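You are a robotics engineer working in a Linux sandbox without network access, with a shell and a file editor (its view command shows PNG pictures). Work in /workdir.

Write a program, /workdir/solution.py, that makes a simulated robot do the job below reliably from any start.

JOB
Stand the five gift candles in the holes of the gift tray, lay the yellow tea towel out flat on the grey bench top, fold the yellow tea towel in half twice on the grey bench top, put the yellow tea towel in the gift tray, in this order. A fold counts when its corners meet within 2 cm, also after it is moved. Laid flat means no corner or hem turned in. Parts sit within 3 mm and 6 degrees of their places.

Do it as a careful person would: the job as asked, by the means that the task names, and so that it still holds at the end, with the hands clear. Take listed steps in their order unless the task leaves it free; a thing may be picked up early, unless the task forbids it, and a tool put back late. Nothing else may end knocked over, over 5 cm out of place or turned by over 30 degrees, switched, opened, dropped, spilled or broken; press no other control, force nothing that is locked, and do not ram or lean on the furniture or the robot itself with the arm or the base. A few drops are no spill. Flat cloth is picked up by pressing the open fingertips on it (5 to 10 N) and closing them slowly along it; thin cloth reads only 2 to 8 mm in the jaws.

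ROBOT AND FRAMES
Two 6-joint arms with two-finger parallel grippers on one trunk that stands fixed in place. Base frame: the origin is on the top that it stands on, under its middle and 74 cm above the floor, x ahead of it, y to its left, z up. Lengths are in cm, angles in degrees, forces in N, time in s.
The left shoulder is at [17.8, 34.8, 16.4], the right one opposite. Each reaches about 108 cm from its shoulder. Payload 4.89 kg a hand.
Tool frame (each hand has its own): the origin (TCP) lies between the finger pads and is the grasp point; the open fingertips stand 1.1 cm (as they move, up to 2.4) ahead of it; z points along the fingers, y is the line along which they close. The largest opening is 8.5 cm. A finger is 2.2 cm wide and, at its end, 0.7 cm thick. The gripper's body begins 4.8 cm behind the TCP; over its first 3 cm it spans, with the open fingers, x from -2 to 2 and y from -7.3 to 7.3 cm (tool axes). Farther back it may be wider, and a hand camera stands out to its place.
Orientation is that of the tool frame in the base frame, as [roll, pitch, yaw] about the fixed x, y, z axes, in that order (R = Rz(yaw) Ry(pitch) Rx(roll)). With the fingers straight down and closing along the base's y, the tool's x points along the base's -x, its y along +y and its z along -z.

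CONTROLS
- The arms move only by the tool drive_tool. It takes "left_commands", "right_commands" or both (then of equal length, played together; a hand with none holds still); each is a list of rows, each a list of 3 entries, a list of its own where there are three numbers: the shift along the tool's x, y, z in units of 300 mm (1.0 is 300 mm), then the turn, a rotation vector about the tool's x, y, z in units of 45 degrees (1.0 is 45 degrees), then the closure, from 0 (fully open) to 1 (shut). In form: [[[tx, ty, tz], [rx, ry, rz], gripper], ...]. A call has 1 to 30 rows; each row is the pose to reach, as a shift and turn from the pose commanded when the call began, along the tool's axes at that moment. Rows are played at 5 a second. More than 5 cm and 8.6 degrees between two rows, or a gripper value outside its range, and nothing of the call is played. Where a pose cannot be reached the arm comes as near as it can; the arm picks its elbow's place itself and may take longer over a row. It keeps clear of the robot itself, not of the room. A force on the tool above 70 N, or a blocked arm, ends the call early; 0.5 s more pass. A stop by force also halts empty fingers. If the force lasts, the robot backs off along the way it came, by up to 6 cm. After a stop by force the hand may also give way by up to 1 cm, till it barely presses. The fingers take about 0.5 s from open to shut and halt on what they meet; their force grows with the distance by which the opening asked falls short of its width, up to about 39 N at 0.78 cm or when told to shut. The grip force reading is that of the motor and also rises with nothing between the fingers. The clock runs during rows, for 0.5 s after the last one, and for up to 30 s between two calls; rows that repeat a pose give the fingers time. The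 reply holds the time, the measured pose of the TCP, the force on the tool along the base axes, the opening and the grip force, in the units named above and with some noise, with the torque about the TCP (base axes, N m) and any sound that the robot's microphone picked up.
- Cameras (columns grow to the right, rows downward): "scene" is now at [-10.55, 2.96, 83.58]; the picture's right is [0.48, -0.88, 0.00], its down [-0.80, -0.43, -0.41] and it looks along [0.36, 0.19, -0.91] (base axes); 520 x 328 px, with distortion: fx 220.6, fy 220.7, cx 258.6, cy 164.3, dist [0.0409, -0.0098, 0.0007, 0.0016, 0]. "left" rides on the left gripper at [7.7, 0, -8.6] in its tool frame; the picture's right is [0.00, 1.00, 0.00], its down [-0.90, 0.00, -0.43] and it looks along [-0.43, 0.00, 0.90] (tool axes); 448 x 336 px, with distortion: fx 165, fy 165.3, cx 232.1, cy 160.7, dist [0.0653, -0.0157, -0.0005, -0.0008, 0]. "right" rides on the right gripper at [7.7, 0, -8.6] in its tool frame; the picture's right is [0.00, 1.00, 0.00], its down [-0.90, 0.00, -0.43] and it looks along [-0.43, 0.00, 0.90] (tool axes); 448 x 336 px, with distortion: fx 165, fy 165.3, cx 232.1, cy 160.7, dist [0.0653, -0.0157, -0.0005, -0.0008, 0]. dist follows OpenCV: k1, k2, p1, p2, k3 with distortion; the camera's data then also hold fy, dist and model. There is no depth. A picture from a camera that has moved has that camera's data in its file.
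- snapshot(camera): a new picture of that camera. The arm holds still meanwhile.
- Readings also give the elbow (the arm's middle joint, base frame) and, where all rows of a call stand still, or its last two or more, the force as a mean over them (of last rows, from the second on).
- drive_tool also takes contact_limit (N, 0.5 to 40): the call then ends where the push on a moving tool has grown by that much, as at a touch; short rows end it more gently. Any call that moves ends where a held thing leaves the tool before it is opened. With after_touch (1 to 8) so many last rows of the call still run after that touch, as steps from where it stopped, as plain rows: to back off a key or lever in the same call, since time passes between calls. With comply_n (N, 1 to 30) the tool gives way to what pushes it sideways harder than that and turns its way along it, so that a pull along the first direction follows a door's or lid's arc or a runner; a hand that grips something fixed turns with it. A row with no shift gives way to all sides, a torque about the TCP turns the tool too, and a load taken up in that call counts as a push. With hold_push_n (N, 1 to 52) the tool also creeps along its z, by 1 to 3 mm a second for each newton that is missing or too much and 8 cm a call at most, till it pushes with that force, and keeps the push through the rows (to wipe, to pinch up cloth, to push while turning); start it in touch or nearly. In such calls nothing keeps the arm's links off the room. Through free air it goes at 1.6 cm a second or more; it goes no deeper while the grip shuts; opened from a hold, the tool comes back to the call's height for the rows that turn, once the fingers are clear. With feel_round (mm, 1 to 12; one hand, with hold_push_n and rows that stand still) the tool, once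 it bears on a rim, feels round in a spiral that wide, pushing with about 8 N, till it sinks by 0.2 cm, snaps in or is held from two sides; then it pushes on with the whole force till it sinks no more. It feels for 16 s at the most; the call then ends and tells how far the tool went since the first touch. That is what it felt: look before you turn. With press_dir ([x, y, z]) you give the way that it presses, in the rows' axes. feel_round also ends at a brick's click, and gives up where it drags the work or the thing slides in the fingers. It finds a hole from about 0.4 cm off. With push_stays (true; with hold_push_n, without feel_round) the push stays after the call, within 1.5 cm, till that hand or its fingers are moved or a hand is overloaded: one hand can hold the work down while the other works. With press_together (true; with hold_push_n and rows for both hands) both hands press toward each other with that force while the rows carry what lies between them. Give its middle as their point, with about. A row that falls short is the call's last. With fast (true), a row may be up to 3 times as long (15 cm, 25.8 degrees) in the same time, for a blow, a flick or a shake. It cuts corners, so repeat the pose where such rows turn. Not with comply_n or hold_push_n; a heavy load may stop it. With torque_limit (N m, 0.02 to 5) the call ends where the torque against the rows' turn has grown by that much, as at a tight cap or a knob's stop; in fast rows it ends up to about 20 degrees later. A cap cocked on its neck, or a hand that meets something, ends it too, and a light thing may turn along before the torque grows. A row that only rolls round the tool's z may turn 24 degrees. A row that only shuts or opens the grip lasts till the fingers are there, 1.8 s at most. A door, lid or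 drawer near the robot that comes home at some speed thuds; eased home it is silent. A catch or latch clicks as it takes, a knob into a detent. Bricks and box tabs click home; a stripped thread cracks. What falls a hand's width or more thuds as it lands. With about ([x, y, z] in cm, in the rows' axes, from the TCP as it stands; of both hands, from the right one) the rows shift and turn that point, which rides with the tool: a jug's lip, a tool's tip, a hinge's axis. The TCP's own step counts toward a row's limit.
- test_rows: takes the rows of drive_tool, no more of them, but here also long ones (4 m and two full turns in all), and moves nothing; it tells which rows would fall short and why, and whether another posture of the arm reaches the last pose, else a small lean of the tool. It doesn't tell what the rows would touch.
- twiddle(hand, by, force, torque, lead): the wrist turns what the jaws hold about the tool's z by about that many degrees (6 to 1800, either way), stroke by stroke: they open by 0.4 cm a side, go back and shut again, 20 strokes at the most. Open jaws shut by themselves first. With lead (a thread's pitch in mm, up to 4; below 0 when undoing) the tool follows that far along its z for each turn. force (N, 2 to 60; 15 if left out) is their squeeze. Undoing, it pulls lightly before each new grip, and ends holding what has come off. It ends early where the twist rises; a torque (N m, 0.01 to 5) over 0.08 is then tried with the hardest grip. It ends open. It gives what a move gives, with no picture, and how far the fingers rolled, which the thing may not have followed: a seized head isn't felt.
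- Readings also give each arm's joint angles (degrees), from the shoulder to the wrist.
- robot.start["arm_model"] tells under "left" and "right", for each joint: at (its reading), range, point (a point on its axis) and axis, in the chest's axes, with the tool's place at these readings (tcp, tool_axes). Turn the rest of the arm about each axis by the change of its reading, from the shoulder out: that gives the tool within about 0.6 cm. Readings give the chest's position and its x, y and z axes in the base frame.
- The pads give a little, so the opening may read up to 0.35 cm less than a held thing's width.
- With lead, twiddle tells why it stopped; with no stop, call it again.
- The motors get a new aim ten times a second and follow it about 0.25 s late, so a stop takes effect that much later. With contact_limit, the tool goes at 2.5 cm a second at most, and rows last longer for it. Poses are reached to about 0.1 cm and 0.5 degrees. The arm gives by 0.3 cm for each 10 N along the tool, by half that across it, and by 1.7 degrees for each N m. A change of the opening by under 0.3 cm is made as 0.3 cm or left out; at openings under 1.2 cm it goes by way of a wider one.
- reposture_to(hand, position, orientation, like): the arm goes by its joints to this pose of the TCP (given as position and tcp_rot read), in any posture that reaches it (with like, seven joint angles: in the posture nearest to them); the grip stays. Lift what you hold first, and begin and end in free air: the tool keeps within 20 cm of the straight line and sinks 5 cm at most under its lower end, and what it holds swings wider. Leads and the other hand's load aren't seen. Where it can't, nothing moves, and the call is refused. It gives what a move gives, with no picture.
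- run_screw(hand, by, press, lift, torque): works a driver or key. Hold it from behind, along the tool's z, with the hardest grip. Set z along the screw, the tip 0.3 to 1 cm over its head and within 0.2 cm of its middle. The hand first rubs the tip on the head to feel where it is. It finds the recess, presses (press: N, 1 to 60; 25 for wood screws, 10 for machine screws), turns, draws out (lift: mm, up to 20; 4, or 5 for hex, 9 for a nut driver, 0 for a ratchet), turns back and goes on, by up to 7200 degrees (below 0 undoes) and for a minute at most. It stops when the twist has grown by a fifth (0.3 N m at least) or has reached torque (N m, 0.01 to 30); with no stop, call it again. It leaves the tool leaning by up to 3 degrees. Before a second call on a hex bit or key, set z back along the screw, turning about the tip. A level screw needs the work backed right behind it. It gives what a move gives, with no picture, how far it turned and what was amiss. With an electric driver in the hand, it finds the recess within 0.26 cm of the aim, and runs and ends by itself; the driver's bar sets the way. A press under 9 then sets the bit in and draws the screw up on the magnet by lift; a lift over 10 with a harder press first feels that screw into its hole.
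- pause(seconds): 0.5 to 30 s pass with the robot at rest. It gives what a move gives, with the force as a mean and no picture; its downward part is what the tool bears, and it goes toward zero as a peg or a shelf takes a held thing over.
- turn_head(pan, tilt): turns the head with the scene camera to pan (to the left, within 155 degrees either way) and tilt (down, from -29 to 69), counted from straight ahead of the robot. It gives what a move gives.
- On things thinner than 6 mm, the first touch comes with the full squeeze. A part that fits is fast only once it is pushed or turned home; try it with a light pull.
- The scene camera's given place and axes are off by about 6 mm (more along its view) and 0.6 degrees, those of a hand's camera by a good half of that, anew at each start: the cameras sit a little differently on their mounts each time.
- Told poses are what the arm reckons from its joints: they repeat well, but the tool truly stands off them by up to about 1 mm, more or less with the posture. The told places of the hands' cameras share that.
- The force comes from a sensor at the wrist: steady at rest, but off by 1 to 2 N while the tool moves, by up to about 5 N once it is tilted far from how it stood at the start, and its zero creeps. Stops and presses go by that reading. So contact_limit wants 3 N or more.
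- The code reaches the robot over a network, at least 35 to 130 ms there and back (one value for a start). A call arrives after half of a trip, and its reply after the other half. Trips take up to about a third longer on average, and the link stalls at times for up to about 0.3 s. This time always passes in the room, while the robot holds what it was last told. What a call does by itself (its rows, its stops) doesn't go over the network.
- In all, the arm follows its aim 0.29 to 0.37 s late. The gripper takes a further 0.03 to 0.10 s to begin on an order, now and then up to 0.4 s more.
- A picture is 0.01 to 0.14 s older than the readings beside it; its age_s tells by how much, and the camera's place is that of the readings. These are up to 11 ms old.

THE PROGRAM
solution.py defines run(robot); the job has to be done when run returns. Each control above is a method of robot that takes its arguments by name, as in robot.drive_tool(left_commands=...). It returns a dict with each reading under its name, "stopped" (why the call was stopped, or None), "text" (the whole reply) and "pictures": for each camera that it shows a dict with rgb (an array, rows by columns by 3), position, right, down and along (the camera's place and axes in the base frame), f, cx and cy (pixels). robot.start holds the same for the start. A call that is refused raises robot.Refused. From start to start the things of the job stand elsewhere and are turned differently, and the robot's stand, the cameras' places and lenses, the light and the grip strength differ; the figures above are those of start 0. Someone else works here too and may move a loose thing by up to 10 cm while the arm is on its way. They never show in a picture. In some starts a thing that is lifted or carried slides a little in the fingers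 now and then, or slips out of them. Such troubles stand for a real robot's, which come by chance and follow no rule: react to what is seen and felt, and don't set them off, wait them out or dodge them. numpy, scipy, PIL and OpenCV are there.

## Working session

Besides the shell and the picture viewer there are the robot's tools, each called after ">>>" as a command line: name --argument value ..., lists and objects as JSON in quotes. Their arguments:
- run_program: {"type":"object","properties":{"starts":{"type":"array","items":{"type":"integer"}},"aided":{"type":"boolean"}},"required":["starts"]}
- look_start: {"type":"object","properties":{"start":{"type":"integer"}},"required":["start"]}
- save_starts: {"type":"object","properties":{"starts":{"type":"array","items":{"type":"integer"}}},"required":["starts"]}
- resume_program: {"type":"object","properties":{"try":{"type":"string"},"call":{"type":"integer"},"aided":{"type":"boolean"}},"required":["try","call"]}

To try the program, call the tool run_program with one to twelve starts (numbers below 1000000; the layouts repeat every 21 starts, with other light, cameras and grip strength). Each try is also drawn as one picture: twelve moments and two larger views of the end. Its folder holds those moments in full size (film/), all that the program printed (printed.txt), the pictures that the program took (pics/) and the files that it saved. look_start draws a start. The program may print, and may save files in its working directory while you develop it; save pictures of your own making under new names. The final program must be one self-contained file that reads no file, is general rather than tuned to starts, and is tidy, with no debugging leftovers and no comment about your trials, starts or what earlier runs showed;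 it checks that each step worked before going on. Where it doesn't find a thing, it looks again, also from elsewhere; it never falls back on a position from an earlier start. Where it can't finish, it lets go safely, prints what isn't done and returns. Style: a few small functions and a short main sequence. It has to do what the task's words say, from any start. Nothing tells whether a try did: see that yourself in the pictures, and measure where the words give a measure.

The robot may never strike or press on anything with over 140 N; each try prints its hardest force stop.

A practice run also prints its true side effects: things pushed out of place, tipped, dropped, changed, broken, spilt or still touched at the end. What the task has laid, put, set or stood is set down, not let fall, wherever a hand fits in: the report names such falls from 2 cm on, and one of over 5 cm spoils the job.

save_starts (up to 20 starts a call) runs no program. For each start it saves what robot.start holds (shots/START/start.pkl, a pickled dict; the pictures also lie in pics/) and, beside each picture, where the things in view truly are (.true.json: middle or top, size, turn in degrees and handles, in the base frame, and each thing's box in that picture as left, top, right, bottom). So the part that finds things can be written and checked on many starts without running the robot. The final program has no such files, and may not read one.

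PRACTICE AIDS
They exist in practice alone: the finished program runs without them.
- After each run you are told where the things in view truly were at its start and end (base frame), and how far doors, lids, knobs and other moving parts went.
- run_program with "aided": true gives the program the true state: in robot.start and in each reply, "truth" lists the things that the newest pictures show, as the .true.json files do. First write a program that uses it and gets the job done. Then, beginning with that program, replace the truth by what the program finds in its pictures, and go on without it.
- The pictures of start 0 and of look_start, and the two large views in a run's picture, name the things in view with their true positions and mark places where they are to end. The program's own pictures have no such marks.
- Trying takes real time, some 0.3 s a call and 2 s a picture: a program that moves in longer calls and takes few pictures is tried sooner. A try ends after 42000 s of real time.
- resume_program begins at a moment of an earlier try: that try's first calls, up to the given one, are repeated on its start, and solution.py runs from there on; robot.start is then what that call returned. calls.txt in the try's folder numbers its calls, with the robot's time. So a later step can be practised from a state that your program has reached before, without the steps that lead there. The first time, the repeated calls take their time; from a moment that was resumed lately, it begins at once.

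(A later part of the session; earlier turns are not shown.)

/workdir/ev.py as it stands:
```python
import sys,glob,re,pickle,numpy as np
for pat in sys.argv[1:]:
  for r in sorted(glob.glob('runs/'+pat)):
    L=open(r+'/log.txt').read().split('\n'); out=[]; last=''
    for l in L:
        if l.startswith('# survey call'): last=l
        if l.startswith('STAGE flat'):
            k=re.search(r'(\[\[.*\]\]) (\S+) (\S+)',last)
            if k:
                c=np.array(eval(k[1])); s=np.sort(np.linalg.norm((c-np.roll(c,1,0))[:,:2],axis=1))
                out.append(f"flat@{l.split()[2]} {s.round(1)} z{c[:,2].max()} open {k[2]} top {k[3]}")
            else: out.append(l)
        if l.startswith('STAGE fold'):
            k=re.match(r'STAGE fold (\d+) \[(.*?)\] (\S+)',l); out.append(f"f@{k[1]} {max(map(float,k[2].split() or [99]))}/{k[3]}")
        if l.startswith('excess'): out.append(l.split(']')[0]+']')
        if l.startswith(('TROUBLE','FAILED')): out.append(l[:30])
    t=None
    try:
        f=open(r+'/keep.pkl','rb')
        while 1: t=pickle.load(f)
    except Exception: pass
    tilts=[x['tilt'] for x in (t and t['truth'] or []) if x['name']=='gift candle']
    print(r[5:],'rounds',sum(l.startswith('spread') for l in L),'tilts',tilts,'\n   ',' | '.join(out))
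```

>>> run_program --starts '[127,130,133,135,137,138,140,143,146,136,141,144]' --aided true

```text
start 127: the program ran to its end; ended at 1468 s after 621 calls; force stops 0; side effects: none; picture: runs/058_start127/film.png
truly, at the start (base frame, cm): gift tray middle [35.3, 21.2, 1.5], turned -86.0 degrees; gift candle middle [49.9, 48.5, 3.5], turned 97.0 degrees; gift candle middle [43.1, 47.7, 3.5], turned 97.0 degrees; gift candle middle [36.4, 46.8, 3.5], turned 97.0 degrees; gift candle middle [29.6, 46.0, 3.5], turned 97.0 degrees; yellow tea towel middle [39.0, -8.9, 2.1], its own corners [[28.8, -15.9, 0.1], [33.8, -7.3, 0.1], [34.6, -0.3, 0.9], [53.5, -11.9, 0.1]], 24% lying open; grey bench top top [15.7, -10.4, 0.0], turned -90.0 degrees; gift tray top [35.1, 24.1, 0.5], turned -86.0 degrees; candle board middle [36.4, 46.8, 0.5], turned 97.0 degrees
truly, at the end (base frame, cm): gift tray middle [35.3, 21.1, 1.5], turned -86.0 degrees; gift candle middle [36.3, 9.7, 3.1], turned -23.0 degrees; gift candle middle [42.3, 10.2, 3.1], turned -10.0 degrees; gift candle middle [30.0, 9.3, 3.1], turned -11.0 degrees; gift candle middle [23.9, 8.6, 3.1], turned 108.0 degrees; gift candle middle [48.5, 10.7, 3.1], turned -98.0 degrees; yellow tea towel middle [34.4, 25.0, 0.8], its own corners [[23.9, 16.0, 1.2], [23.1, 15.7, 0.6], [23.2, 15.0, 0.8], [23.4, 15.5, 0.9]], 26% lying open; grey bench top top [15.7, -10.4, 0.0], turned -90.0 degrees; gift tray top [35.1, 24.0, 0.5], turned -86.0 degrees; tealight pack middle [49.2, -46.8, 1.0], turned 93.0 degrees; birthday candle pack middle [41.4, -46.8, 0.9], turned 93.0 degrees; green mailer right inner wall middle [39.5, -58.6, 0.2], turned to 0.0 degrees (shut 90.0, open 0.0);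 green mailer right wall top middle [39.5, -62.1, 0.2], turned to 0.0 degrees (shut 90.0, open 0.0); matchbox middle [33.8, -46.8, 0.8], turned 93.0 degrees; green mailer right front ear middle [48.6, -66.7, 0.2], turned to -0.0 degrees (shut 90.0, open 0.0); green mailer right outer wall middle [39.5, -65.7, 0.2], turned to -0.0 degrees (shut 90.0, open 0.0)
truly, parts that move: green mailer right inner wall turns from 90 (shut) to 0 (open) degrees: 0 at the start, 0 to 0 on the way, 0 at the end; green mailer right wall top turns from 90 (shut) to 0 (open) degrees: 0 at the start, 0 to 0 on the way, 0 at the end; green mailer right front ear turns from 90 (shut) to 0 (open) degrees: -0 at the start, -0 to -0 on the way, -0 at the end; green mailer right outer wall turns from 90 (shut) to 0 (open) degrees: -0 at the start, -0 to -0 on the way, -0 at the end; green mailer right back ear turns from 90 (shut) to 0 (open) degrees: 0 at the start, 0 to 0 on the way, 0 at the end

start 130: the program ran to its end; ended at 936 s after 398 calls; force stops 0; side effects: none; picture: runs/058_start130/film.png
truly, at the start (base frame, cm): gift tray middle [29.8, 16.4, 1.5], turned 108.0 degrees; gift candle middle [51.2, 45.2, 3.5], turned 55.0 degrees; gift candle middle [42.9, 42.2, 3.5], turned -175.0 degrees; gift candle middle [36.4, 41.1, 3.5], turned -144.0 degrees; gift candle middle [29.9, 46.4, 3.5], turned 134.0 degrees; gift candle middle [22.0, 44.2, 3.5], turned 89.0 degrees; yellow tea towel middle [30.9, -11.1, 2.0], its own corners [[19.2, -15.7, 0.1], [25.7, -9.3, 0.1], [27.1, -4.6, 0.1], [49.3, -16.7, 0.1]], 25% lying open; grey bench top top [15.7, -10.3, 0.0], turned -90.0 degrees; gift tray top [30.6, 13.6, 0.5], turned 108.0 degrees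; tealight pack middle [49.2, -46.8, 1.0], turned 93.0 degrees; birthday candle pack middle [41.4, -46.8, 0.9], turned 93.0 degrees; matchbox middle [33.8, -46.8, 0.8], turned 93.0 degrees; green mailer right inner wall middle [39.5, -58.6, 0.2], turned to 0.0 degrees (shut 90.0, open 0.0); candle board middle [35.6, 43.9, 0.5], turned 89.0 degrees; green mailer right wall top middle [39.5, -62.1, 0.2], turned to 0.0 degrees (shut 90.0, open 0.0)
truly, at the end (base frame, cm): gift tray middle [30.1, 15.7, 1.5], turned 107.0 degrees; gift candle middle [20.8, 24.9, 3.1], turned 7.0 degrees; gift candle middle [32.7, 28.5, 3.1], turned 101.0 degrees; gift candle middle [38.7, 30.3, 3.1], turned -168.0 degrees; gift candle middle [26.8, 26.7, 3.1], turned 61.0 degrees; gift candle middle [14.9, 23.1, 3.1], turned 62.0 degrees; yellow tea towel middle [30.7, 13.5, 0.8], its own corners [[21.7, 1.9, 0.8], [22.0, 2.2, 0.9], [21.9, 2.8, 1.1], [21.6, 1.9, 0.6]], 27% lying open; grey bench top top [15.7, -10.3, 0.0], turned -90.0 degrees; gift tray top [30.9, 12.9, 0.5], turned 107.0 degrees; tealight pack middle [49.2, -46.8, 1.0], turned 93.0 degrees; birthday candle pack middle [41.4, -46.8, 0.9], turned 93.0 degrees; green mailer right inner wall middle [39.5, -58.6, 0.2], turned to 0.0 degrees (shut 90.0, open 0.0); green mailer right wall top middle [39.5, -62.1, 0.2], turned to 0.0 degrees (shut 90.0, open 0.0); matchbox middle [33.8, -46.8, 0.8], turned 93.0 degrees; green mailer right front ear middle [48.6, -66.7, 0.2], turned to -0.0 degrees (shut 90.0, open 0.0); green mailer right outer wall middle [39.5, -65.7, 0.2], turned to -0.0 degrees (shut 90.0, open 0.0)
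truly, parts that move: green mailer right inner wall turns from 90 (shut) to 0 (open) degrees: 0 at the start, 0 to 0 on the way, 0 at the end; green mailer right wall top turns from 90 (shut) to 0 (open) degrees: 0 at the start, 0 to 0 on the way, 0 at the end; green mailer right front ear turns from 90 (shut) to 0 (open) degrees: -0 at the start, -0 to -0 on the way, -0 at the end; green mailer right outer wall turns from 90 (shut) to 0 (open) degrees: -0 at the start, -0 to -0 on the way, -0 at the end; green mailer right back ear turns from 90 (shut) to 0 (open) degrees: 0 at the start, 0 to 0 on the way, 0 at the end

start 133: the program ran to its end; ended at 978 s after 425 calls; force stops 0; side effects: none; picture: runs/058_start133/film.png
truly, at the start (base frame, cm): gift tray middle [30.9, 15.0, 1.5], turned 129.0 degrees; gift candle middle [51.8, 48.6, 3.5], turned -171.0 degrees; gift candle middle [43.8, 45.7, 3.5], turned 98.0 degrees; gift candle middle [37.1, 44.7, 3.5], turned 98.0 degrees; gift candle middle [30.4, 43.7, 3.5], turned 98.0 degrees; gift candle middle [19.5, 42.5, 3.0], turned -173.0 degrees; yellow tea towel middle [30.2, -16.4, 2.1], its own corners [[18.7, -20.4, 0.1], [26.0, -14.0, 0.1], [28.5, -10.2, 2.6], [48.0, -25.6, 1.9]], 27% lying open; grey bench top top [15.7, -10.4, 0.0], turned -90.0 degrees; gift tray top [32.8, 12.7, 0.5], turned 129.0 degrees; tealight pack middle [49.2, -46.8, 1.0], turned 93.0 degrees; birthday candle pack middle [41.4, -46.8, 0.9], turned 93.0 degrees; matchbox middle [33.8, -46.8, 0.8], turned 93.0 degrees; green t-shirt middle [15.7, 69.3, 3.6], its own corners (two of the hem, then the upper outer ends) [[23.6, 69.0, 0.3], [16.1, 67.1, 0.2], [13.8, 79.3, 0.1], [21.6, 62.2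, 0.3]], the middle of its top edge [6.3, 74.6, 0.2], 18% lying open; candle board middle [37.1, 44.7, 0.5], turned 98.0 degrees; green mailer right inner wall middle [39.5, -58.6, 0.2], turned to 0.0 degrees (shut 90.0, open 0.0)
truly, at the end (base frame, cm): gift tray middle [30.9, 14.7, 1.5], turned 127.0 degrees; gift candle middle [28.9, 27.5, 3.1], turned 116.0 degrees; gift candle middle [33.7, 31.3, 3.1], turned 63.0 degrees; gift candle middle [14.0, 16.3, 3.1], turned 62.0 degrees; gift candle middle [23.9, 23.8, 3.1], turned 66.0 degrees; gift candle middle [19.0, 20.0, 3.1], turned 146.0 degrees; yellow tea towel middle [31.7, 12.7, 0.8], its own corners [[27.6, -0.7, 1.4], [27.3, -1.1, 0.6], [27.6, -1.5, 0.8], [27.8, -1.2, 1.3]], 27% lying open; grey bench top top [15.7, -10.4, 0.0], turned -90.0 degrees; gift tray top [32.7, 12.4, 0.5], turned 127.0 degrees; tealight pack middle [49.2, -46.8, 1.0], turned 93.0 degrees; birthday candle pack middle [41.4, -46.8, 0.9], turned 93.0 degrees; green mailer right inner wall middle [39.5, -58.6, 0.2], turned to 0.0 degrees (shut 90.0, open 0.0); green mailer right wall top middle [39.5, -62.1, 0.2], turned to 0.0 degrees (shut 90.0, open 0.0); matchbox middle [33.8, -46.8, 0.8], turned 93.0 degrees; green mailer right front ear middle [48.6, -66.7, 0.2], turned to -0.0 degrees (shut 90.0, open 0.0); green mailer right outer wall middle [39.5, -65.7, 0.2], turned to -0.0 degrees (shut 90.0, open 0.0)
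truly, parts that move: green mailer right inner wall turns from 90 (shut) to 0 (open) degrees: 0 at the start, 0 to 0 on the way, 0 at the end; green mailer right wall top turns from 90 (shut) to 0 (open) degrees: 0 at the start, 0 to 0 on the way, 0 at the end; green mailer right front ear turns from 90 (shut) to 0 (open) degrees: -0 at the start, -0 to -0 on the way, -0 at the end; green mailer right outer wall turns from 90 (shut) to 0 (open) degrees: -0 at the start, -0 to -0 on the way, -0 at the end; green mailer right back ear turns from 90 (shut) to 0 (open) degrees: 0 at the start, 0 to 0 on the way, 0 at the end

start 135: the program ran to its end; ended at 1022 s after 438 calls; force stops 0; side effects: none; picture: runs/058_start135/film.png
truly, at the start (base frame, cm): gift tray middle [33.4, 17.9, 1.5], turned 13.0 degrees; gift candle middle [38.5, 52.5, 1.9], turned 4.0 degrees; gift candle middle [41.4, 38.8, 3.1], turned 169.0 degrees; gift candle middle [28.2, 37.3, 1.9], turned -177.0 degrees; gift candle middle [30.1, 46.8, 3.5], turned 93.0 degrees; gift candle middle [22.8, 53.2, 1.9], turned -8.0 degrees; yellow tea towel middle [33.7, -16.8, 2.0], its own corners [[23.5, -23.9, 0.1], [28.8, -15.7, 0.1], [29.3, -8.9, 0.8], [51.0, -20.7, 0.1]], 23% lying open; grey bench top top [15.7, -10.4, 0.0], turned -90.0 degrees; gift tray top [30.6, 17.2, 0.5], turned 13.0 degrees; tealight pack middle [49.2, -46.8, 1.0], turned 93.0 degrees; birthday candle pack middle [41.4, -46.8, 0.9], turned 93.0 degrees; green t-shirt middle [15.7, 69.3, 3.6], its own corners (two of the hem, then the upper outer ends) [[23.6, 69.0, 0.3], [16.1, 67.1, 0.2], [13.8, 79.3, 0.1], [21.6, 62.2, 0.3]], the middle of its top edge [6.3, 74.6, 0.2], 18% lying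 open; matchbox middle [33.8, -46.8, 0.8], turned 93.0 degrees; candle board middle [35.5, 44.2, 0.5], turned 90.0 degrees
truly, at the end (base frame, cm): gift tray middle [33.4, 18.1, 1.5], turned 13.0 degrees; gift candle middle [44.6, 20.7, 3.1], turned -104.0 degrees; gift candle middle [46.0, 14.6, 3.1], turned 69.0 degrees; gift candle middle [47.5, 8.7, 3.1], turned -108.0 degrees; gift candle middle [43.2, 26.7, 3.1], turned 57.0 degrees; gift candle middle [41.8, 32.8, 3.1], turned -44.0 degrees; yellow tea towel middle [30.0, 17.0, 0.8], its own corners [[41.2, 7.2, 0.7], [40.7, 7.4, 0.9], [40.2, 7.5, 1.3], [40.8, 6.9, 0.6]], 27% lying open; grey bench top top [15.7, -10.4, 0.0], turned -90.0 degrees; gift tray top [30.6, 17.4, 0.5], turned 13.0 degrees; tealight pack middle [49.2, -46.8, 1.0], turned 93.0 degrees; birthday candle pack middle [41.4, -46.8, 0.9], turned 93.0 degrees; green mailer right inner wall middle [39.5, -58.6, 0.2], turned to 0.0 degrees (shut 90.0, open 0.0); green mailer right wall top middle [39.5, -62.1, 0.2], turned to 0.0 degrees (shut 90.0, open 0.0); matchbox middle [33.8, -46.8, 0.8], turned 93.0 degrees; green mailer right front ear middle [48.6, -66.7, 0.2], turned to -0.0 degrees (shut 90.0, open 0.0); green mailer right outer wall middle [39.5, -65.7, 0.2], turned to -0.0 degrees (shut 90.0, open 0.0)
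truly, parts that move: green mailer right inner wall turns from 90 (shut) to 0 (open) degrees: 0 at the start, 0 to 0 on the way, 0 at the end; green mailer right wall top turns from 90 (shut) to 0 (open) degrees: 0 at the start, 0 to 0 on the way, 0 at the end; green mailer right front ear turns from 90 (shut) to 0 (open) degrees: -0 at the start, -0 to -0 on the way, -0 at the end; green mailer right outer wall turns from 90 (shut) to 0 (open) degrees: -0 at the start, -0 to -0 on the way, -0 at the end; green mailer front wall turns from 90 (shut) to 0 (open) degrees: 0 at the start, 0 to 0 on the way, 0 at the end; green mailer right back ear turns from 90 (shut) to 0 (open) degrees: 0 at the start, 0 to 0 on the way, 0 at the end
Looking at the candles anew: the way to the candle is blocked
Looking at the candles anew: stopped in row 5 (left hand): the held thing left the tool; the commanded pose is now the measured one

start 137: the program ran to its end; ended at 1095 s after 475 calls; force stops 0; side effects: none; picture: runs/058_start137/film.png
truly, at the start (base frame, cm): gift tray middle [35.2, 17.5, 1.5], turned 10.0 degrees; gift candle middle [48.9, 43.3, 3.5], turned 82.0 degrees; gift candle middle [42.2, 44.2, 3.5], turned 82.0 degrees; gift candle middle [35.4, 45.2, 3.5], turned 82.0 degrees; gift candle middle [28.7, 46.2, 3.5], turned 82.0 degrees; gift candle middle [20.3, 48.5, 3.5], turned -130.0 degrees; yellow tea towel middle [39.7, -8.3, 2.2], its own corners [[28.4, -13.7, 0.1], [34.9, -6.3, 0.1], [38.4, -4.2, 3.4], [53.6, -9.2, 0.1]], 20% lying open; grey bench top top [15.7, -10.4, 0.0], turned -90.0 degrees; gift tray top [32.3, 17.0, 0.5], turned 10.0 degrees; green t-shirt middle [15.7, 69.3, 3.6], its own corners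 (two of the hem, then the upper outer ends) [[23.6, 69.0, 0.3], [16.1, 67.1, 0.2], [13.8, 79.3, 0.1], [21.6, 62.2, 0.3]], the middle of its top edge [6.3, 74.6, 0.2], 18% lying open; candle board middle [35.4, 45.2, 0.5], turned 82.0 degrees; tealight pack middle [49.2, -46.8, 1.0], turned 93.0 degrees; birthday candle pack middle [41.4, -46.8, 0.9], turned 93.0 degrees
truly, at the end (base frame, cm): gift tray middle [35.8, 17.4, 1.5], turned 8.0 degrees; gift candle middle [46.4, 25.1, 3.1], turned 56.0 degrees; gift candle middle [48.1, 12.8, 3.1], turned 55.0 degrees; gift candle middle [45.5, 31.3, 3.1], turned 56.0 degrees; gift candle middle [47.2, 18.9, 3.1], turned 58.0 degrees; gift candle middle [48.9, 6.7, 3.1], turned 27.0 degrees; yellow tea towel middle [32.0, 16.5, 1.0], its own corners [[41.6, 6.9, 1.1], [42.2, 7.3, 0.6], [43.2, 6.5, 0.7], [42.3, 5.9, 1.1]], 27% lying open; grey bench top top [15.7, -10.4, 0.0], turned -90.0 degrees; gift tray top [32.9, 17.0, 0.5], turned 8.0 degrees; tealight pack middle [49.2, -46.8, 1.0], turned 93.0 degrees; birthday candle pack middle [41.4, -46.8, 0.9], turned 93.0 degrees; green mailer right inner wall middle [39.5, -58.6, 0.2], turned to 0.0 degrees (shut 90.0, open 0.0); green mailer right wall top middle [39.5, -62.1, 0.2], turned to 0.0 degrees (shut 90.0, open 0.0); matchbox middle [33.8, -46.8, 0.8], turned 93.0 degrees; green mailer right front ear middle [48.6, -66.7, 0.2], turned to -0.0 degrees (shut 90.0, open 0.0); green mailer right outer wall middle [39.5, -65.7, 0.2], turned to -0.0 degrees (shut 90.0, open 0.0)
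truly, parts that move: green mailer right back ear turns from 90 (shut) to 0 (open) degrees: 0 at the start, 0 to 0 on the way, 0 at the end; green mailer front wall turns from 90 (shut) to 0 (open) degrees: 0 at the start, 0 to 0 on the way, 0 at the end; green mailer right lid wing turns from 90 (shut) to 0 (open) degrees: 0 at the start, 0 to 0 on the way, 0 at the end; green mailer back wall turns from 90 (shut) to 0 (open) degrees: -0 at the start, -0 to -0 on the way, -0 at the end; green mailer lid turns from 90 (shut) to 0 (open) degrees: -0 at the start, -0 to -0 on the way, -0 at the end; green mailer left front ear turns from 90 (shut) to 0 (open) degrees: -0 at the start, -0 to -0 on the way, -0 at the end; green mailer right inner wall turns from 90 (shut) to 0 (open) degrees: 0 at the start, 0 to 0 on the way, 0 at the end; green mailer right wall top turns from 90 (shut) to 0 (open) degrees: 0 at the start, 0 to 0 on the way, 0 at the end
Looking at the candles anew: the candle does not get down

start 138: the program ran to its end; ended at 1691 s after 737 calls; force stops 0; side effects: none; picture: runs/058_start138/film.png
truly, at the start (base frame, cm): gift tray middle [31.1, 16.7, 1.5], turned 110.0 degrees; gift candle middle [48.6, 44.9, 3.5], turned 90.0 degrees; gift candle middle [41.8, 44.9, 3.5], turned 90.0 degrees; gift candle middle [35.0, 44.8, 3.5], turned 90.0 degrees; gift candle middle [27.7, 36.9, 1.9], turned -178.0 degrees; yellow tea towel middle [34.3, -16.0, 1.7], its own corners [[23.4, -21.2, 0.1], [29.2, -14.3, 0.1], [32.0, 0.5, 0.2], [52.7, -23.8, 0.1]], 30% lying open; grey bench top top [15.7, -10.3, 0.0], turned -90.0 degrees; gift tray top [32.1, 14.0, 0.5], turned 110.0 degrees; tealight pack middle [49.2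, -46.8, 1.0], turned 93.0 degrees; birthday candle pack middle [41.4, -46.8, 0.9], turned 93.0 degrees; candle board middle [35.0, 44.8, 0.5], turned 90.0 degrees
truly, at the end (base frame, cm): gift tray middle [31.7, 16.5, 1.5], turned 109.0 degrees; gift candle middle [33.8, 29.3, 3.1], turned 6.0 degrees; gift candle middle [28.0, 27.3, 3.1], turned 26.0 degrees; gift candle middle [39.8, 31.3, 3.1], turned 66.0 degrees; gift candle middle [22.1, 25.5, 3.1], turned -16.0 degrees; gift candle middle [16.3, 23.4, 3.1], turned -165.0 degrees; yellow tea towel middle [33.0, 15.8, 1.2], its own corners [[29.1, 23.4, 3.2], [25.9, 3.7, 0.6], [24.6, 2.8, 0.6], [22.8, 4.5, 1.0]], 27% lying open; grey bench top top [15.7, -10.3, 0.0], turned -90.0 degrees; gift tray top [32.6, 13.7, 0.5], turned 109.0 degrees; tealight pack middle [49.2, -46.8, 1.0], turned 93.0 degrees; birthday candle pack middle [41.4, -46.8, 0.9], turned 93.0 degrees; green mailer right inner wall middle [39.5, -58.6, 0.2], turned to 0.0 degrees (shut 90.0, open 0.0); green mailer right wall top middle [39.5, -62.1, 0.2], turned to 0.0 degrees (shut 90.0, open 0.0); matchbox middle [33.8, -46.8, 0.8], turned 93.0 degrees; green mailer right front ear middle [48.6, -66.7, 0.2], turned to -0.0 degrees (shut 90.0, open 0.0); green mailer right outer wall middle [39.5, -65.7, 0.2], turned to -0.0 degrees (shut 90.0, open 0.0)
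truly, parts that move: green mailer right inner wall turns from 90 (shut) to 0 (open) degrees: 0 at the start, 0 to 0 on the way, 0 at the end; green mailer right wall top turns from 90 (shut) to 0 (open) degrees: 0 at the start, 0 to 0 on the way, 0 at the end; green mailer right front ear turns from 90 (shut) to 0 (open) degrees: -0 at the start, -0 to -0 on the way, -0 at the end; green mailer right outer wall turns from 90 (shut) to 0 (open) degrees: -0 at the start, -0 to -0 on the way, -0 at the end; green mailer right back ear turns from 90 (shut) to 0 (open) degrees: 0 at the start, 0 to 0 on the way, 0 at the end; green mailer right lid wing turns from 90 (shut) to 0 (open) degrees: 0 at the start, 0 to 0 on the way, 0 at the end; green mailer back wall turns from 90 (shut) to 0 (open) degrees: -0 at the start, -0 to -0 on the way, -0 at the end
Looking at the candles anew: a pose is out of reach
Looking at the candles anew: a pose is out of reach
Looking at the candles anew: a pose is out of reach
Looking at the candles anew: a pose is out of reach
Looking at the candles anew: a pose is out of reach
Looking at the candles anew: a pose is out of reach

start 140: the program ran to its end; ended at 1235 s after 516 calls; force stops 0; side effects: none; picture: runs/058_start140/film.png
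truly, at the start (base frame, cm): gift tray middle [34.6, 19.3, 1.5], turned 88.0 degrees; gift candle middle [45.5, 45.5, 3.5], turned 93.0 degrees; gift candle middle [38.7, 45.1, 3.5], turned 93.0 degrees; gift candle middle [31.9, 44.8, 3.5], turned 93.0 degrees; gift candle middle [22.2, 41.2, 3.5], turned 132.0 degrees; yellow tea towel middle [33.3, -10.8, 1.9], its own corners [[23.7, -18.2, 0.1], [28.9, -9.3, 0.1], [28.8, 2.5, 2.8], [49.8, -11.5, 0.1]], 23% lying open; grey bench top top [15.7, -10.3, 0.0], turned -90.0 degrees; gift tray top [34.5, 16.4, 0.5], turned 88.0 degrees; candle board middle [31.9, 44.8, 0.5], turned 93.0 degrees; tealight pack middle [49.2, -46.8, 1.0], turned 93.0 degrees
truly, at the end (base frame, cm): gift tray middle [34.8, 19.3, 1.5], turned 88.0 degrees; gift candle middle [41.5, 30.6, 3.1], turned 140.0 degrees; gift candle middle [35.2, 30.9, 3.1], turned 141.0 degrees; gift candle middle [29.1, 30.9, 3.1], turned 9.0 degrees; gift candle middle [22.9, 31.2, 3.1], turned 96.0 degrees; gift candle middle [47.6, 30.3, 3.1], turned -99.0 degrees; yellow tea towel middle [34.7, 17.5, 0.8], its own corners [[22.6, 9.5, 1.0], [22.4, 9.5, 0.6], [22.1, 10.1, 0.6], [22.9, 9.9, 1.2]], 26% lying open; grey bench top top [15.7, -10.3, 0.0], turned -90.0 degrees; gift tray top [34.7, 16.4, 0.5], turned 88.0 degrees; tealight pack middle [49.2, -46.8, 1.0], turned 93.0 degrees; birthday candle pack middle [41.4, -46.8, 0.9], turned 93.0 degrees; green mailer right inner wall middle [39.5, -58.6, 0.2], turned to 0.0 degrees (shut 90.0, open 0.0); green mailer right wall top middle [39.5, -62.1, 0.2], turned to 0.0 degrees (shut 90.0, open 0.0); matchbox middle [33.8, -46.8, 0.8], turned 93.0 degrees; green mailer right front ear middle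 [48.6, -66.7, 0.2], turned to -0.0 degrees (shut 90.0, open 0.0); green mailer right outer wall middle [39.5, -65.7, 0.2], turned to -0.0 degrees (shut 90.0, open 0.0)
truly, parts that move: green mailer right inner wall turns from 90 (shut) to 0 (open) degrees: 0 at the start, 0 to 0 on the way, 0 at the end; green mailer right wall top turns from 90 (shut) to 0 (open) degrees: 0 at the start, 0 to 0 on the way, 0 at the end; green mailer right front ear turns from 90 (shut) to 0 (open) degrees: -0 at the start, -0 to -0 on the way, -0 at the end; green mailer right outer wall turns from 90 (shut) to 0 (open) degrees: -0 at the start, -0 to -0 on the way, -0 at the end; green mailer front wall turns from 90 (shut) to 0 (open) degrees: 0 at the start, 0 to 0 on the way, 0 at the end; green mailer right back ear turns from 90 (shut) to 0 (open) degrees: 0 at the start, 0 to 0 on the way, 0 at the end
Looking at the candles anew: the candle does not get down
Spreading the towel anew: a pose is out of reach
Spreading the towel anew: a pose is out of reach

start 143: the program ran to its end; ended at 1160 s after 524 calls; force stops 0; side effects: none; picture: runs/058_start143/film.png
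truly, at the start (base frame, cm): gift tray middle [30.2, 19.7, 1.5], turned 101.0 degrees; gift candle middle [48.8, 44.6, 3.5], turned 90.0 degrees; gift candle middle [42.0, 44.5, 3.5], turned 90.0 degrees; gift candle middle [35.8, 52.6, 1.9], turned -178.0 degrees; gift candle middle [27.7, 43.7, 3.5], turned 142.0 degrees; gift candle middle [21.6, 44.4, 3.5], turned 90.0 degrees; yellow tea towel middle [32.2, -14.5, 2.0], its own corners [[21.5, -19.4, 0.1], [27.7, -12.0, 0.1], [30.4, 1.8, 0.1], [48.7, -18.0, 0.1]], 24% lying open; grey bench top top [15.7, -10.4, 0.0], turned -90.0 degrees; gift tray top [30.8, 16.8, 0.5], turned 101.0 degrees; green t-shirt middle [15.7, 69.3, 3.6], its own corners (two of the hem, then the upper outer ends) [[23.6, 69.0, 0.3], [16.1, 67.1, 0.2], [13.8, 79.3, 0.1], [21.6, 62.2, 0.3]], the middle of its top edge [6.3, 74.6, 0.2], 18% lying open; candle board middle [35.2, 44.5, 0.5], turned 90.0 degrees; tealight pack middle [49.2, -46.8, 1.0], turned 93.0 degrees; birthday candle pack middle [41.4, -46.8, 0.9], turned 93.0 degrees
truly, at the end (base frame, cm): gift tray middle [30.3, 19.7, 1.5], turned 100.0 degrees; gift candle middle [34.4, 32.1, 3.1], turned -7.0 degrees; gift candle middle [28.3, 31.0, 3.1], turned 29.0 degrees; gift candle middle [16.0, 28.7, 3.1], turned -124.0 degrees; gift candle middle [40.4, 33.3, 3.1], turned 106.0 degrees; gift candle middle [22.1, 29.9, 3.1], turned 66.0 degrees; yellow tea towel middle [30.4, 16.9, 0.9], its own corners [[20.4, 6.6, 0.9], [20.0, 6.5, 0.8], [19.9, 6.5, 0.6], [20.2, 7.9, 1.8]], 26% lying open; grey bench top top [15.7, -10.4, 0.0], turned -90.0 degrees; gift tray top [30.8, 16.8, 0.5], turned 100.0 degrees; tealight pack middle [49.2, -46.8, 1.0], turned 93.0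 degrees; birthday candle pack middle [41.4, -46.8, 0.9], turned 93.0 degrees; green mailer right inner wall middle [39.5, -58.6, 0.2], turned to 0.0 degrees (shut 90.0, open 0.0); green mailer right wall top middle [39.5, -62.1, 0.2], turned to 0.0 degrees (shut 90.0, open 0.0); matchbox middle [33.8, -46.8, 0.8], turned 93.0 degrees; green mailer right front ear middle [48.6, -66.7, 0.2], turned to -0.0 degrees (shut 90.0, open 0.0); green mailer right outer wall middle [39.5, -65.7, 0.2], turned to -0.0 degrees (shut 90.0, open 0.0)
truly, parts that move: green mailer right inner wall turns from 90 (shut) to 0 (open) degrees: 0 at the start, 0 to 0 on the way, 0 at the end; green mailer right wall top turns from 90 (shut) to 0 (open) degrees: 0 at the start, 0 to 0 on the way, 0 at the end; green mailer right front ear turns from 90 (shut) to 0 (open) degrees: -0 at the start, -0 to -0 on the way, -0 at the end; green mailer right outer wall turns from 90 (shut) to 0 (open) degrees: -0 at the start, -0 to -0 on the way, -0 at the end; green mailer right lid wing turns from 90 (shut) to 0 (open) degrees: 0 at the start, 0 to 0 on the way, 0 at the end; green mailer right back ear turns from 90 (shut) to 0 (open) degrees: 0 at the start, 0 to 0 on the way, 0 at the end

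start 146: the program ran to its end; ended at 1286 s after 559 calls; force stops 0; side effects: none; picture: runs/058_start146/film.png
truly, at the start (base frame, cm): gift tray middle [33.9, 19.5, 1.5], turned 89.0 degrees; gift candle middle [49.5, 41.2, 3.5], turned -18.0 degrees; gift candle middle [43.3, 43.6, 3.5], turned 87.0 degrees; gift candle middle [35.3, 42.5, 3.5], turned 65.0 degrees; gift candle middle [29.7, 44.3, 3.5], turned 87.0 degrees; gift candle middle [22.4, 47.4, 3.5], turned 67.0 degrees; yellow tea towel middle [36.1, -8.5, 2.0], its own corners [[25.9, -15.3, 0.1], [31.3, -8.0, 0.1], [31.0, -2.6, 0.1], [52.8, -13.3, 0.1]], 24% lying open; grey bench top top [15.7, -10.3, 0.0], turned -90.0 degrees; gift tray top [33.8, 16.6, 0.5], turned 89.0 degrees; green t-shirt middle [15.6, 69.3, 3.6], its own corners (two of the hem, then the upper outer ends) [[23.6, 69.0, 0.3], [16.1, 67.1, 0.2], [13.8, 79.3, 0.1], [21.6, 62.2, 0.3]], the middle of its top edge [6.3, 74.7, 0.2], 18% lying open; candle board middle [36.5, 44.0, 0.5], turned 87.0 degrees
truly, at the end (base frame, cm): gift tray middle [34.0, 19.6, 1.5], turned 88.0 degrees; gift candle middle [40.6, 30.9, 3.1], turned 29.0 degrees; gift candle middle [46.8, 30.7, 3.1], turned 99.0 degrees; gift candle middle [34.4, 31.0, 3.1], turned 125.0 degrees; gift candle middle [28.1, 31.2, 3.1], turned 3.0 degrees; gift candle middle [21.9, 31.4, 3.1], turned -4.0 degrees; yellow tea towel middle [33.8, 17.4, 0.9], its own corners [[21.7, 9.4, 1.1], [21.0, 9.6, 0.7], [21.1, 10.2, 0.6], [22.6, 9.8, 1.9]], 26% lying open; grey bench top top [15.7, -10.3, 0.0], turned -90.0 degrees; gift tray top [33.9, 16.7, 0.5], turned 88.0 degrees; tealight pack middle [49.2, -46.8, 1.0], turned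 93.0 degrees; birthday candle pack middle [41.4, -46.8, 0.9], turned 93.0 degrees; green mailer right inner wall middle [39.5, -58.6, 0.2], turned to 0.0 degrees (shut 90.0, open 0.0); matchbox middle [33.8, -46.8, 0.8], turned 93.0 degrees; green mailer right wall top middle [39.5, -62.1, 0.2], turned to 0.0 degrees (shut 90.0, open 0.0); green mailer right front ear middle [48.6, -66.7, 0.2], turned to -0.0 degrees (shut 90.0, open 0.0); green mailer right outer wall middle [39.5, -65.7, 0.2], turned to -0.0 degrees (shut 90.0, open 0.0)
truly, parts that move: green mailer right inner wall turns from 90 (shut) to 0 (open) degrees: 0 at the start, 0 to 0 on the way, 0 at the end; green mailer right wall top turns from 90 (shut) to 0 (open) degrees: 0 at the start, 0 to 0 on the way, 0 at the end; green mailer right front ear turns from 90 (shut) to 0 (open) degrees: -0 at the start, -0 to -0 on the way, -0 at the end; green mailer right outer wall turns from 90 (shut) to 0 (open) degrees: -0 at the start, -0 to -0 on the way, -0 at the end; green mailer right back ear turns from 90 (shut) to 0 (open) degrees: 0 at the start, 0 to 0 on the way, 0 at the end
Looking at the candles anew: stopped in row 5 (left hand): the held thing left the tool; the commanded pose is now the measured one

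start 136: the program ran to its end; ended at 1017 s after 445 calls; force stops 0; side effects: none; picture: runs/058_start136/film.png
truly, at the start (base frame, cm): gift tray middle [26.8, 16.3, 1.5], turned 12.0 degrees; gift candle middle [48.6, 44.0, 3.5], turned 86.0 degrees; gift candle middle [41.8, 52.4, 1.9], turned -7.0 degrees; gift candle middle [37.2, 38.1, 3.0], turned -165.0 degrees; gift candle middle [30.1, 42.2, 3.5], turned -142.0 degrees; gift candle middle [17.5, 56.4, 1.9], turned -115.0 degrees; yellow tea towel middle [40.4, -10.0, 2.1], its own corners [[28.6, -13.4, 0.1], [36.1, -7.0, 0.1], [37.3, -2.3, 0.1], [55.2, -20.2, 0.1]], 25% lying open; grey bench top top [15.7, -10.4, 0.0], turned -90.0 degrees; gift tray top [23.9, 15.7, 0.5], turned 12.0 degrees; green t-shirt middle [15.7, 69.3, 3.6], its own corners (two of the hem, then the upper outer ends) [[23.6, 69.0, 0.3], [16.1, 67.1, 0.2], [13.8, 79.3, 0.1], [21.6, 62.2, 0.3]], the middle of its top edge [6.3, 74.6, 0.2], 18% lying open; tealight pack middle [49.2, -46.8, 1.0], turned 93.0 degrees; candle board middle [35.0, 44.9, 0.5], turned 86.0 degrees
truly, at the end (base frame, cm): gift tray middle [26.6, 16.0, 1.5], turned 12.0 degrees; gift candle middle [36.6, 24.4, 3.1], turned 62.0 degrees; gift candle middle [37.8, 18.4, 3.1], turned -16.0 degrees; gift candle middle [40.5, 6.3, 3.1], turned -101.0 degrees; gift candle middle [39.2, 12.4, 3.1], turned -164.0 degrees; gift candle middle [35.4, 30.5, 3.1], turned 141.0 degrees; yellow tea towel middle [23.2, 15.0, 0.9], its own corners [[34.1, 5.1, 0.8], [33.7, 5.2, 0.9], [32.9, 4.6, 1.0], [33.9, 5.5, 0.6]], 26% lying open; grey bench top top [15.7, -10.4, 0.0], turned -90.0 degrees; gift tray top [23.8, 15.4, 0.5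], turned 12.0 degrees; tealight pack middle [49.2, -46.8, 1.0], turned 93.0 degrees; birthday candle pack middle [41.4, -46.8, 0.9], turned 93.0 degrees; green mailer right inner wall middle [39.5, -58.6, 0.2], turned to 0.0 degrees (shut 90.0, open 0.0); green mailer right wall top middle [39.5, -62.1, 0.2], turned to 0.0 degrees (shut 90.0, open 0.0); matchbox middle [33.8, -46.8, 0.8], turned 93.0 degrees; green mailer right front ear middle [48.6, -66.7, 0.2], turned to -0.0 degrees (shut 90.0, open 0.0); green mailer right outer wall middle [39.5, -65.7, 0.2], turned to -0.0 degrees (shut 90.0, open 0.0)
truly, parts that move: green mailer right inner wall turns from 90 (shut) to 0 (open) degrees: 0 at the start, 0 to 0 on the way, 0 at the end; green mailer right wall top turns from 90 (shut) to 0 (open) degrees: 0 at the start, 0 to 0 on the way, 0 at the end; green mailer right front ear turns from 90 (shut) to 0 (open) degrees: -0 at the start, -0 to -0 on the way, -0 at the end; green mailer right outer wall turns from 90 (shut) to 0 (open) degrees: -0 at the start, -0 to -0 on the way, -0 at the end; green mailer right back ear turns from 90 (shut) to 0 (open) degrees: 0 at the start, 0 to 0 on the way, 0 at the end

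start 141: the program ran to its end; ended at 1608 s after 747 calls; force stops 0; side effects: none; picture: runs/058_start141/film.png
truly, at the start (base frame, cm): gift tray middle [32.8, 16.5, 1.5], turned 78.0 degrees; gift candle middle [52.8, 47.4, 2.6], turned 155.0 degrees; gift candle middle [44.1, 47.9, 3.5], turned -168.0 degrees; gift candle middle [32.9, 47.8, 3.5], turned 102.0 degrees; gift candle middle [20.0, 42.9, 3.5], turned -81.0 degrees; gift candle middle [19.4, 53.1, 1.9], turned 7.0 degrees; yellow tea towel middle [31.7, -9.8, 2.1], its own corners [[21.9, -17.9, 0.1], [27.2, -9.5, 0.1], [27.1, -4.6, 0.1], [46.6, -15.7, 0.1]], 23% lying open; grey bench top top [15.7, -10.4, 0.0], turned -90.0 degrees; gift tray top [32.1, 13.6, 0.5], turned 78.0 degrees; green t-shirt middle [15.7, 69.3, 3.6], its own corners (two of the hem, then the upper outer ends) [[23.6, 69.0, 0.3], [16.1, 67.1, 0.2], [13.8, 79.3, 0.1], [21.6, 62.2, 0.3]], the middle of its top edge [6.3, 74.6, 0.2], 18% lying open; candle board middle [32.9, 47.8, 0.5], turned 102.0 degrees; tealight pack middle [49.2, -46.8, 1.0], turned 93.0 degrees
truly, at the end (base frame, cm): gift tray middle [32.5, 16.1, 1.5], turned 77.0 degrees; gift candle middle [47.3, 24.5, 3.1], turned 129.0 degrees; gift candle middle [41.3, 25.9, 3.1], turned -144.0 degrees; gift candle middle [29.8, 9.6, 3.1], turned 45.0 degrees; gift candle middle [23.2, 30.2, 3.1], turned -119.0 degrees; gift candle middle [35.6, 13.6, 3.1], turned 7.0 degrees; yellow tea towel middle [35.1, -18.1, 1.5], its own corners [[22.7, -20.9, 0.1], [30.1, -16.2, 0.1], [34.2, -11.5, 0.1], [52.2, -28.5, 0.1]], 27% lying open; grey bench top top [15.7, -10.4, 0.0], turned -90.0 degrees; gift tray top [31.9, 13.3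, 0.5], turned 77.0 degrees; tealight pack middle [49.2, -46.8, 1.0], turned 93.0 degrees; birthday candle pack middle [41.4, -46.8, 0.9], turned 93.0 degrees; green mailer right inner wall middle [39.5, -58.6, 0.2], turned to 0.0 degrees (shut 90.0, open 0.0); matchbox middle [33.8, -46.8, 0.8], turned 93.0 degrees; green mailer right wall top middle [39.5, -62.1, 0.2], turned to 0.0 degrees (shut 90.0, open 0.0); green mailer right front ear middle [48.6, -66.7, 0.2], turned to -0.0 degrees (shut 90.0, open 0.0); green mailer right outer wall middle [39.5, -65.7, 0.2], turned to -0.0 degrees (shut 90.0, open 0.0)
truly, parts that move: green mailer right inner wall turns from 90 (shut) to 0 (open) degrees: 0 at the start, 0 to 0 on the way, 0 at the end; green mailer right wall top turns from 90 (shut) to 0 (open) degrees: 0 at the start, 0 to 0 on the way, 0 at the end; green mailer right front ear turns from 90 (shut) to 0 (open) degrees: -0 at the start, -0 to -0 on the way, -0 at the end; green mailer right outer wall turns from 90 (shut) to 0 (open) degrees: -0 at the start, -0 to -0 on the way, -0 at the end
Looking at the candles anew: the candle does not get down
Looking at the candles anew: the candle is not where it seemed to be
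Looking at the candles anew: the candle does not get down
Looking at the candles anew: the candle is not where it seemed to be
Not done: stand the candles in the tray; spread and fold the towel and lay it in the tray. Reason: not all candles stand in their holes

start 144: the program ran to its end; ended at 1137 s after 487 calls; force stops 0; side effects: none; picture: runs/058_start144/film.png
truly, at the start (base frame, cm): gift tray middle [34.8, 15.4, 1.5], turned 89.0 degrees; gift candle middle [48.7, 43.9, 3.5], turned 155.0 degrees; gift candle middle [41.5, 47.8, 3.5], turned 174.0 degrees; gift candle middle [34.9, 43.7, 3.5], turned 71.0 degrees; gift candle middle [25.0, 44.3, 3.5], turned 115.0 degrees; gift candle middle [18.7, 47.8, 2.6], turned -18.0 degrees; yellow tea towel middle [32.0, -15.4, 1.8], its own corners [[20.3, -19.8, 0.1], [27.3, -13.2, 0.1], [30.6, -0.6, 2.5], [48.4, -24.4, 0.1]], 27% lying open; grey bench top top [15.7, -10.4, 0.0], turned -90.0 degrees; gift tray top [34.8, 12.5, 0.5], turned 89.0 degrees; green t-shirt middle [15.7, 69.3, 3.6], its own corners (two of the hem, then the upper outer ends) [[23.6, 69.0, 0.3], [16.1, 67.1, 0.2], [13.8, 79.3, 0.1], [21.6, 62.2, 0.3]], the middle of its top edge [6.3, 74.6, 0.2], 18% lying open; tealight pack middle [49.2, -46.8, 1.0], turned 93.0 degrees; birthday candle pack middle [41.4, -46.8, 0.9], turned 93.0 degrees; candle board middle [33.3, 43.4, 0.5], turned 101.0 degrees; matchbox middle [33.8, -46.8, 0.8], turned 93.0 degrees
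truly, at the end (base frame, cm): gift tray middle [34.9, 15.5, 1.5], turned 89.0 degrees; gift candle middle [35.1, 27.0, 3.1], turned -144.0 degrees; gift candle middle [41.3, 26.8, 3.1], turned -153.0 degrees; gift candle middle [28.9, 27.1, 3.1], turned -1.0 degrees; gift candle middle [22.7, 27.1, 3.1], turned 31.0 degrees; gift candle middle [47.4, 26.9, 3.1], turned -54.0 degrees; yellow tea towel middle [34.5, 13.4, 0.9], its own corners [[22.9, 5.5, 1.2], [22.6, 5.3, 0.6], [22.5, 5.1, 0.8], [23.0, 5.1, 1.1]], 27% lying open; grey bench top top [15.7, -10.4, 0.0], turned -90.0 degrees; gift tray top [34.9, 12.6, 0.5], turned 89.0 degrees; tealight pack middle [49.2, -46.8, 1.0], turned 93.0 degrees; birthday candle pack middle [41.4, -46.8, 0.9], turned 93.0 degrees; green mailer right inner wall middle [39.5, -58.6, 0.2], turned to 0.0 degrees (shut 90.0, open 0.0); green mailer right wall top middle [39.5, -62.1, 0.2], turned to 0.0 degrees (shut 90.0, open 0.0); matchbox middle [33.8, -46.8, 0.8], turned 93.0 degrees; green mailer right front ear middle [48.6, -66.7, 0.2], turned to -0.0 degrees (shut 90.0, open 0.0); green mailer right outer wall middle [39.5, -65.7, 0.2], turned to -0.0 degrees (shut 90.0, open 0.0)
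truly, parts that move: green mailer right inner wall turns from 90 (shut) to 0 (open) degrees: 0 at the start, 0 to 0 on the way, 0 at the end; green mailer right wall top turns from 90 (shut) to 0 (open) degrees: 0 at the start, 0 to 0 on the way, 0 at the end; green mailer right front ear turns from 90 (shut) to 0 (open) degrees: -0 at the start, -0 to -0 on the way, -0 at the end; green mailer right outer wall turns from 90 (shut) to 0 (open) degrees: -0 at the start, -0 to -0 on the way, -0 at the end; green mailer right back ear turns from 90 (shut) to 0 (open) degrees: 0 at the start, 0 to 0 on the way, 0 at the end; green mailer right lid wing turns from 90 (shut) to 0 (open) degrees: 0 at the start, 0 to 0 on the way, 0 at the end
```

```bash
cd /workdir; python3 ev.py '058*' | cut -c1-330; grep -n "^# survey\|goal\|above\|felt\|TROUBLE\|  hold" runs/058_start141/log.txt | cut -c1-150 | head -60
```

```text
058_start127 rounds 7 tilts [0, 0, 0, 0, 0] 
    flat@490 [34.2 34.4 49.6 49.7] z0.4 open 1.0 top 0.7 | f@528 0.8/1.3 | f@571 1.0/1.8 | f@603 1.2/2.3 | excess [0.35 0.46]
058_start130 rounds 2 tilts [0, 0, 0, 0, 0] 
    flat@267 [33.7 34.6 49.3 49.7] z0.1 open 1.0 top 0.6 | f@305 0.5/1.3 | f@348 0.6/1.6 | f@380 1.1/2.2 | excess [-0.35  0.55]
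058_start133 rounds 2 tilts [0, 0, 0, 0, 0] 
    flat@281 [33.6 34.  49.3 49.4] z0.4 open 0.97 top 1.9 | f@323 0.3/1.0 | f@366 1.0/1.7 | f@398 0.9/2.2 | excess [0.06 0.55]
058_start135 rounds 2 tilts [0, 0, 0, 0, 0] 
    TROUBLE the way to the candle  | TROUBLE stopped in row 5 (left | flat@307 [33.9 34.6 49.5 49.6] z0.2 open 1.0 top 0.6 | f@345 0.7/1.2 | f@388 1.0/1.8 | f@420 1.2/2.2 | excess [-0.15  0.35]
058_start136 rounds 2 tilts [0, 0, 0, 0, 0] 
    flat@314 [33.5 34.5 48.6 49.4] z0.1 open 1.0 top 0.8 | f@352 0.5/1.1 | f@395 0.9/1.7 | f@427 1.4/2.2 | excess [0.23 0.36]
058_start137 rounds 3 tilts [0, 0, 0, 0, 0] 
    TROUBLE the candle does not ge | flat@340 [34.2 34.2 48.9 49.6] z1.3 open 0.99 top 1.3 | f@382 1.2/1.8 | f@425 1.8/4.0 | f@457 1.7/4.4 | excess [0.7  0.16]
058_start138 rounds 6 tilts [0, 0, 0, 0, 0] 
    TROUBLE a pose is out of reach | TROUBLE a pose is out of reach | TROUBLE a pose is out of reach | TROUBLE a pose is out of reach | TROUBLE a pose is out of reach | TROUBLE a pose is out of reach | flat@598 [33.7 34.4 49.7 49.7] z0.1 open 1.0 top 0.8 | f@640 1.0/1.6 | f@687 3.4/3.4 | f@719 3.3/4.2 | excess [1.22 0.96]
058_start140 rounds 6 tilts [0, 0, 0, 0, 0] 
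    TROUBLE the candle does not ge | TROUBLE a pose is out of reach | TROUBLE a pose is out of reach | flat@385 [34.  34.7 49.2 49.5] z0.2 open 1.0 top 0.7 | f@423 0.4/1.1 | f@466 1.0/2.0 | f@498 1.0/2.1 | excess [0.29 0.49]
058_start141 rounds 0 tilts [0, 0, 0, 0, 0] 
    TROUBLE the candle does not ge | TROUBLE the candle is not wher | TROUBLE the candle does not ge | TROUBLE the candle is not wher | FAILED not all candles stand i
058_start143 rounds 5 tilts [0, 0, 0, 0, 0] 
    flat@393 [33.5 34.4 49.4 49.5] z0.8 open 1.0 top 0.8 | f@431 0.8/1.2 | f@474 1.2/1.7 | f@506 1.9/2.2 | excess [-0.15  0.35]
058_start144 rounds 4 tilts [0, 0, 0, 0, 0] 
    flat@356 [33.8 34.3 49.3 49.5] z0.5 open 0.98 top 0.9 | f@394 0.7/1.1 | f@437 0.8/1.8 | f@469 0.7/2.2 | excess [0.05 0.55]
058_start146 rounds 6 tilts [0, 0, 0, 0, 0] 
    TROUBLE stopped in row 5 (left | flat@428 [33.8 34.6 49.2 49.7] z1.3 open 0.99 top 1.3 | f@466 1.3/1.4 | f@509 2.0/1.8 | f@541 2.1/2.1 | excess [0.65 0.47]
14:# survey call 19 t 40.1 real 40 [[21.9, -17.9, 0.1], [27.2, -9.5, 0.1], [27.1, -4.6, 0.1], [46.6, -15.7, 0.1]] 0.23 7.0
24:# survey call 27 t 57.7 real 117 [[21.9, -17.8, 0.1], [27.2, -9.5, 0.1], [30.2, -2.8, 1.4], [46.5, -25.0, 0.1]] 0.26 6.7
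34:# survey call 35 t 76.1 real 181 [[22.7, -20.9, 0.1], [30.1, -16.2, 0.1], [34.2, -11.5, 0.1], [52.2, -28.5, 0.1]] 0.27 6.0
43:# survey 44 93.4 [32.73 16.44] 77.7 [0 0 0 0 0]
49:  hold (30, 1.5) [19.92 42.78  3.36] [ 20.61  42.47   6.16  27.41 -12.2  -24.  ]
55:  goal [23.07 30.32  3.1 ] [ 15.   -25.98 -60.  ]
61:  above -0.16 [-0.2, 1.1, 0.3]
69:# survey 69 149.9 [32.74 16.45] 77.7 [0 0 0 0 0]
75:  hold (0, 1.1) [52.79 47.14  3.  ] [52.79 47.14  5.6  -0.   -0.   36.  ]
81:  goal [41.24 26.37  3.1 ] [-0. -0. 60.]
87:  above 0.88 [-0.3, 0.5, 0.8]
89:  felt 0.88
92:  felt 0.86
95:  goal [41.38 26.11  3.1 ] [-0. -0. 60.]
100:  above 2.76 [-0.2, -0.1, 1.0]
103:  goal [35.34 13.64  3.1 ] [ -0.  -0. -24.]
109:  above 1.11 [-0.3, 0.7, 0.4]
111:  felt 1.1
114:  felt 1.06
115:TROUBLE the candle does not get down
126:# survey 111 269.7 [32.41 16.01] 76.7 [0 0 0 0 1]
132:  hold (0, 1.1) [44.09 47.68  3.53] [44.09 47.68  6.13 -0.   -0.   36.  ]
138:  goal [41.09 25.77  3.1 ] [-0. -0. 60.]
144:  above 0.1 [0.4, 0.4, 0.4]
152:# survey 136 325.7 [32.44 16.03] 76.9 [0 0 0 0 1]
158:  hold (0, 1.1) [32.87 47.58  3.63] [32.87 47.58  6.23 -0.   -0.   36.  ]
164:  goal [41.08 25.83  3.1 ] [-0. -0. 60.]
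169:  above 5.3 [0.1, 0.6, 0.9]
172:  goal [41.34 26.26  3.1 ] [-0. -0. 60.]
177:  above 5.31 [-0.2, 0.5, 1.1]
180:  goal [29.3   9.55  3.1 ] [ -0.  -0. -24.]
186:  above 0.16 [-0.5, 0.3, 1.2]
194:# survey 171 398.0 [32.44 16.  ] 77.0 [0 0 0 0 1]
200:  hold (0, 1.1) [35.94 13.79  3.11] [ 35.94  13.79   5.71  -0.    -0.   -24.  ]
206:  goal [41.08 25.81  3.1 ] [-0. -0. 60.]
211:  above 5.1 [0.4, 0.3, 0.8]
214:  goal [41.42 26.3   3.1 ] [-0. -0. 60.]
219:  above 5.52 [1.0, 0.6, 0.4]
222:  goal [35.25 13.54  3.1 ] [ -0.  -0. -24.]
228:  above 0.64 [0.0, -0.1, 0.6]
236:# survey 206 470.5 [32.46 16.02] 76.9 [0 0 0 0 0]
242:  hold (15, 1.1) [35.53 13.39  3.1 ] [ 35.88  13.23   5.65  13.7   -6.1  -24.  ]
248:  goal [41.09 25.83  3.1 ] [ 7.5  12.99 60.  ]
253:  above 5.12 [0.5, -0.7, 1.1]
256:  goal [41.33 26.18  3.1 ] [ 7.5  12.99 60.  ]
261:  above 5.1 [0.4, -0.3, 0.8]
264:  goal [29.2  17.51  3.1 ] [ 13.7  -6.1 -24. ]
270:  above -0.04 [-0.3, 0.0, 0.7]
278:# survey 241 542.6 [32.45 16.03] 76.9 [0 0 0 0 0]
284:  hold (15, 1.1) [29.11 17.55  3.23] [ 29.47  17.39   5.78  13.7   -6.1  -24.  ]
290:  goal [41.09 25.83  3.1 ] [ 7.5  12.99 60.  ]
295:  above 5.24 [0.9, -0.4, 1.5]
298:  goal [41.25 26.3   3.1 ] [ 7.5  12.99 60.  ]
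303:  above 5.23 [0.7, 0.5, 1.6]
306:  goal [29.24 17.58  3.1 ] [ 13.7  -6.1 -24. ]
312:  above 0.48 [0.5, -0.1, 0.2]
320:# survey 276 613.5 [32.38 16.02] 76.6 [0 0 0 0 1]
326:  hold (0, 1.1) [29.36 17.51  3.19] [ 29.36  17.51   5.79  -0.    -0.   -24.  ]
332:  goal [41.08 25.77  3.1 ] [-0. -0. 60.]
337:  above 5.28 [0.0, 0.7, 1.1]
```

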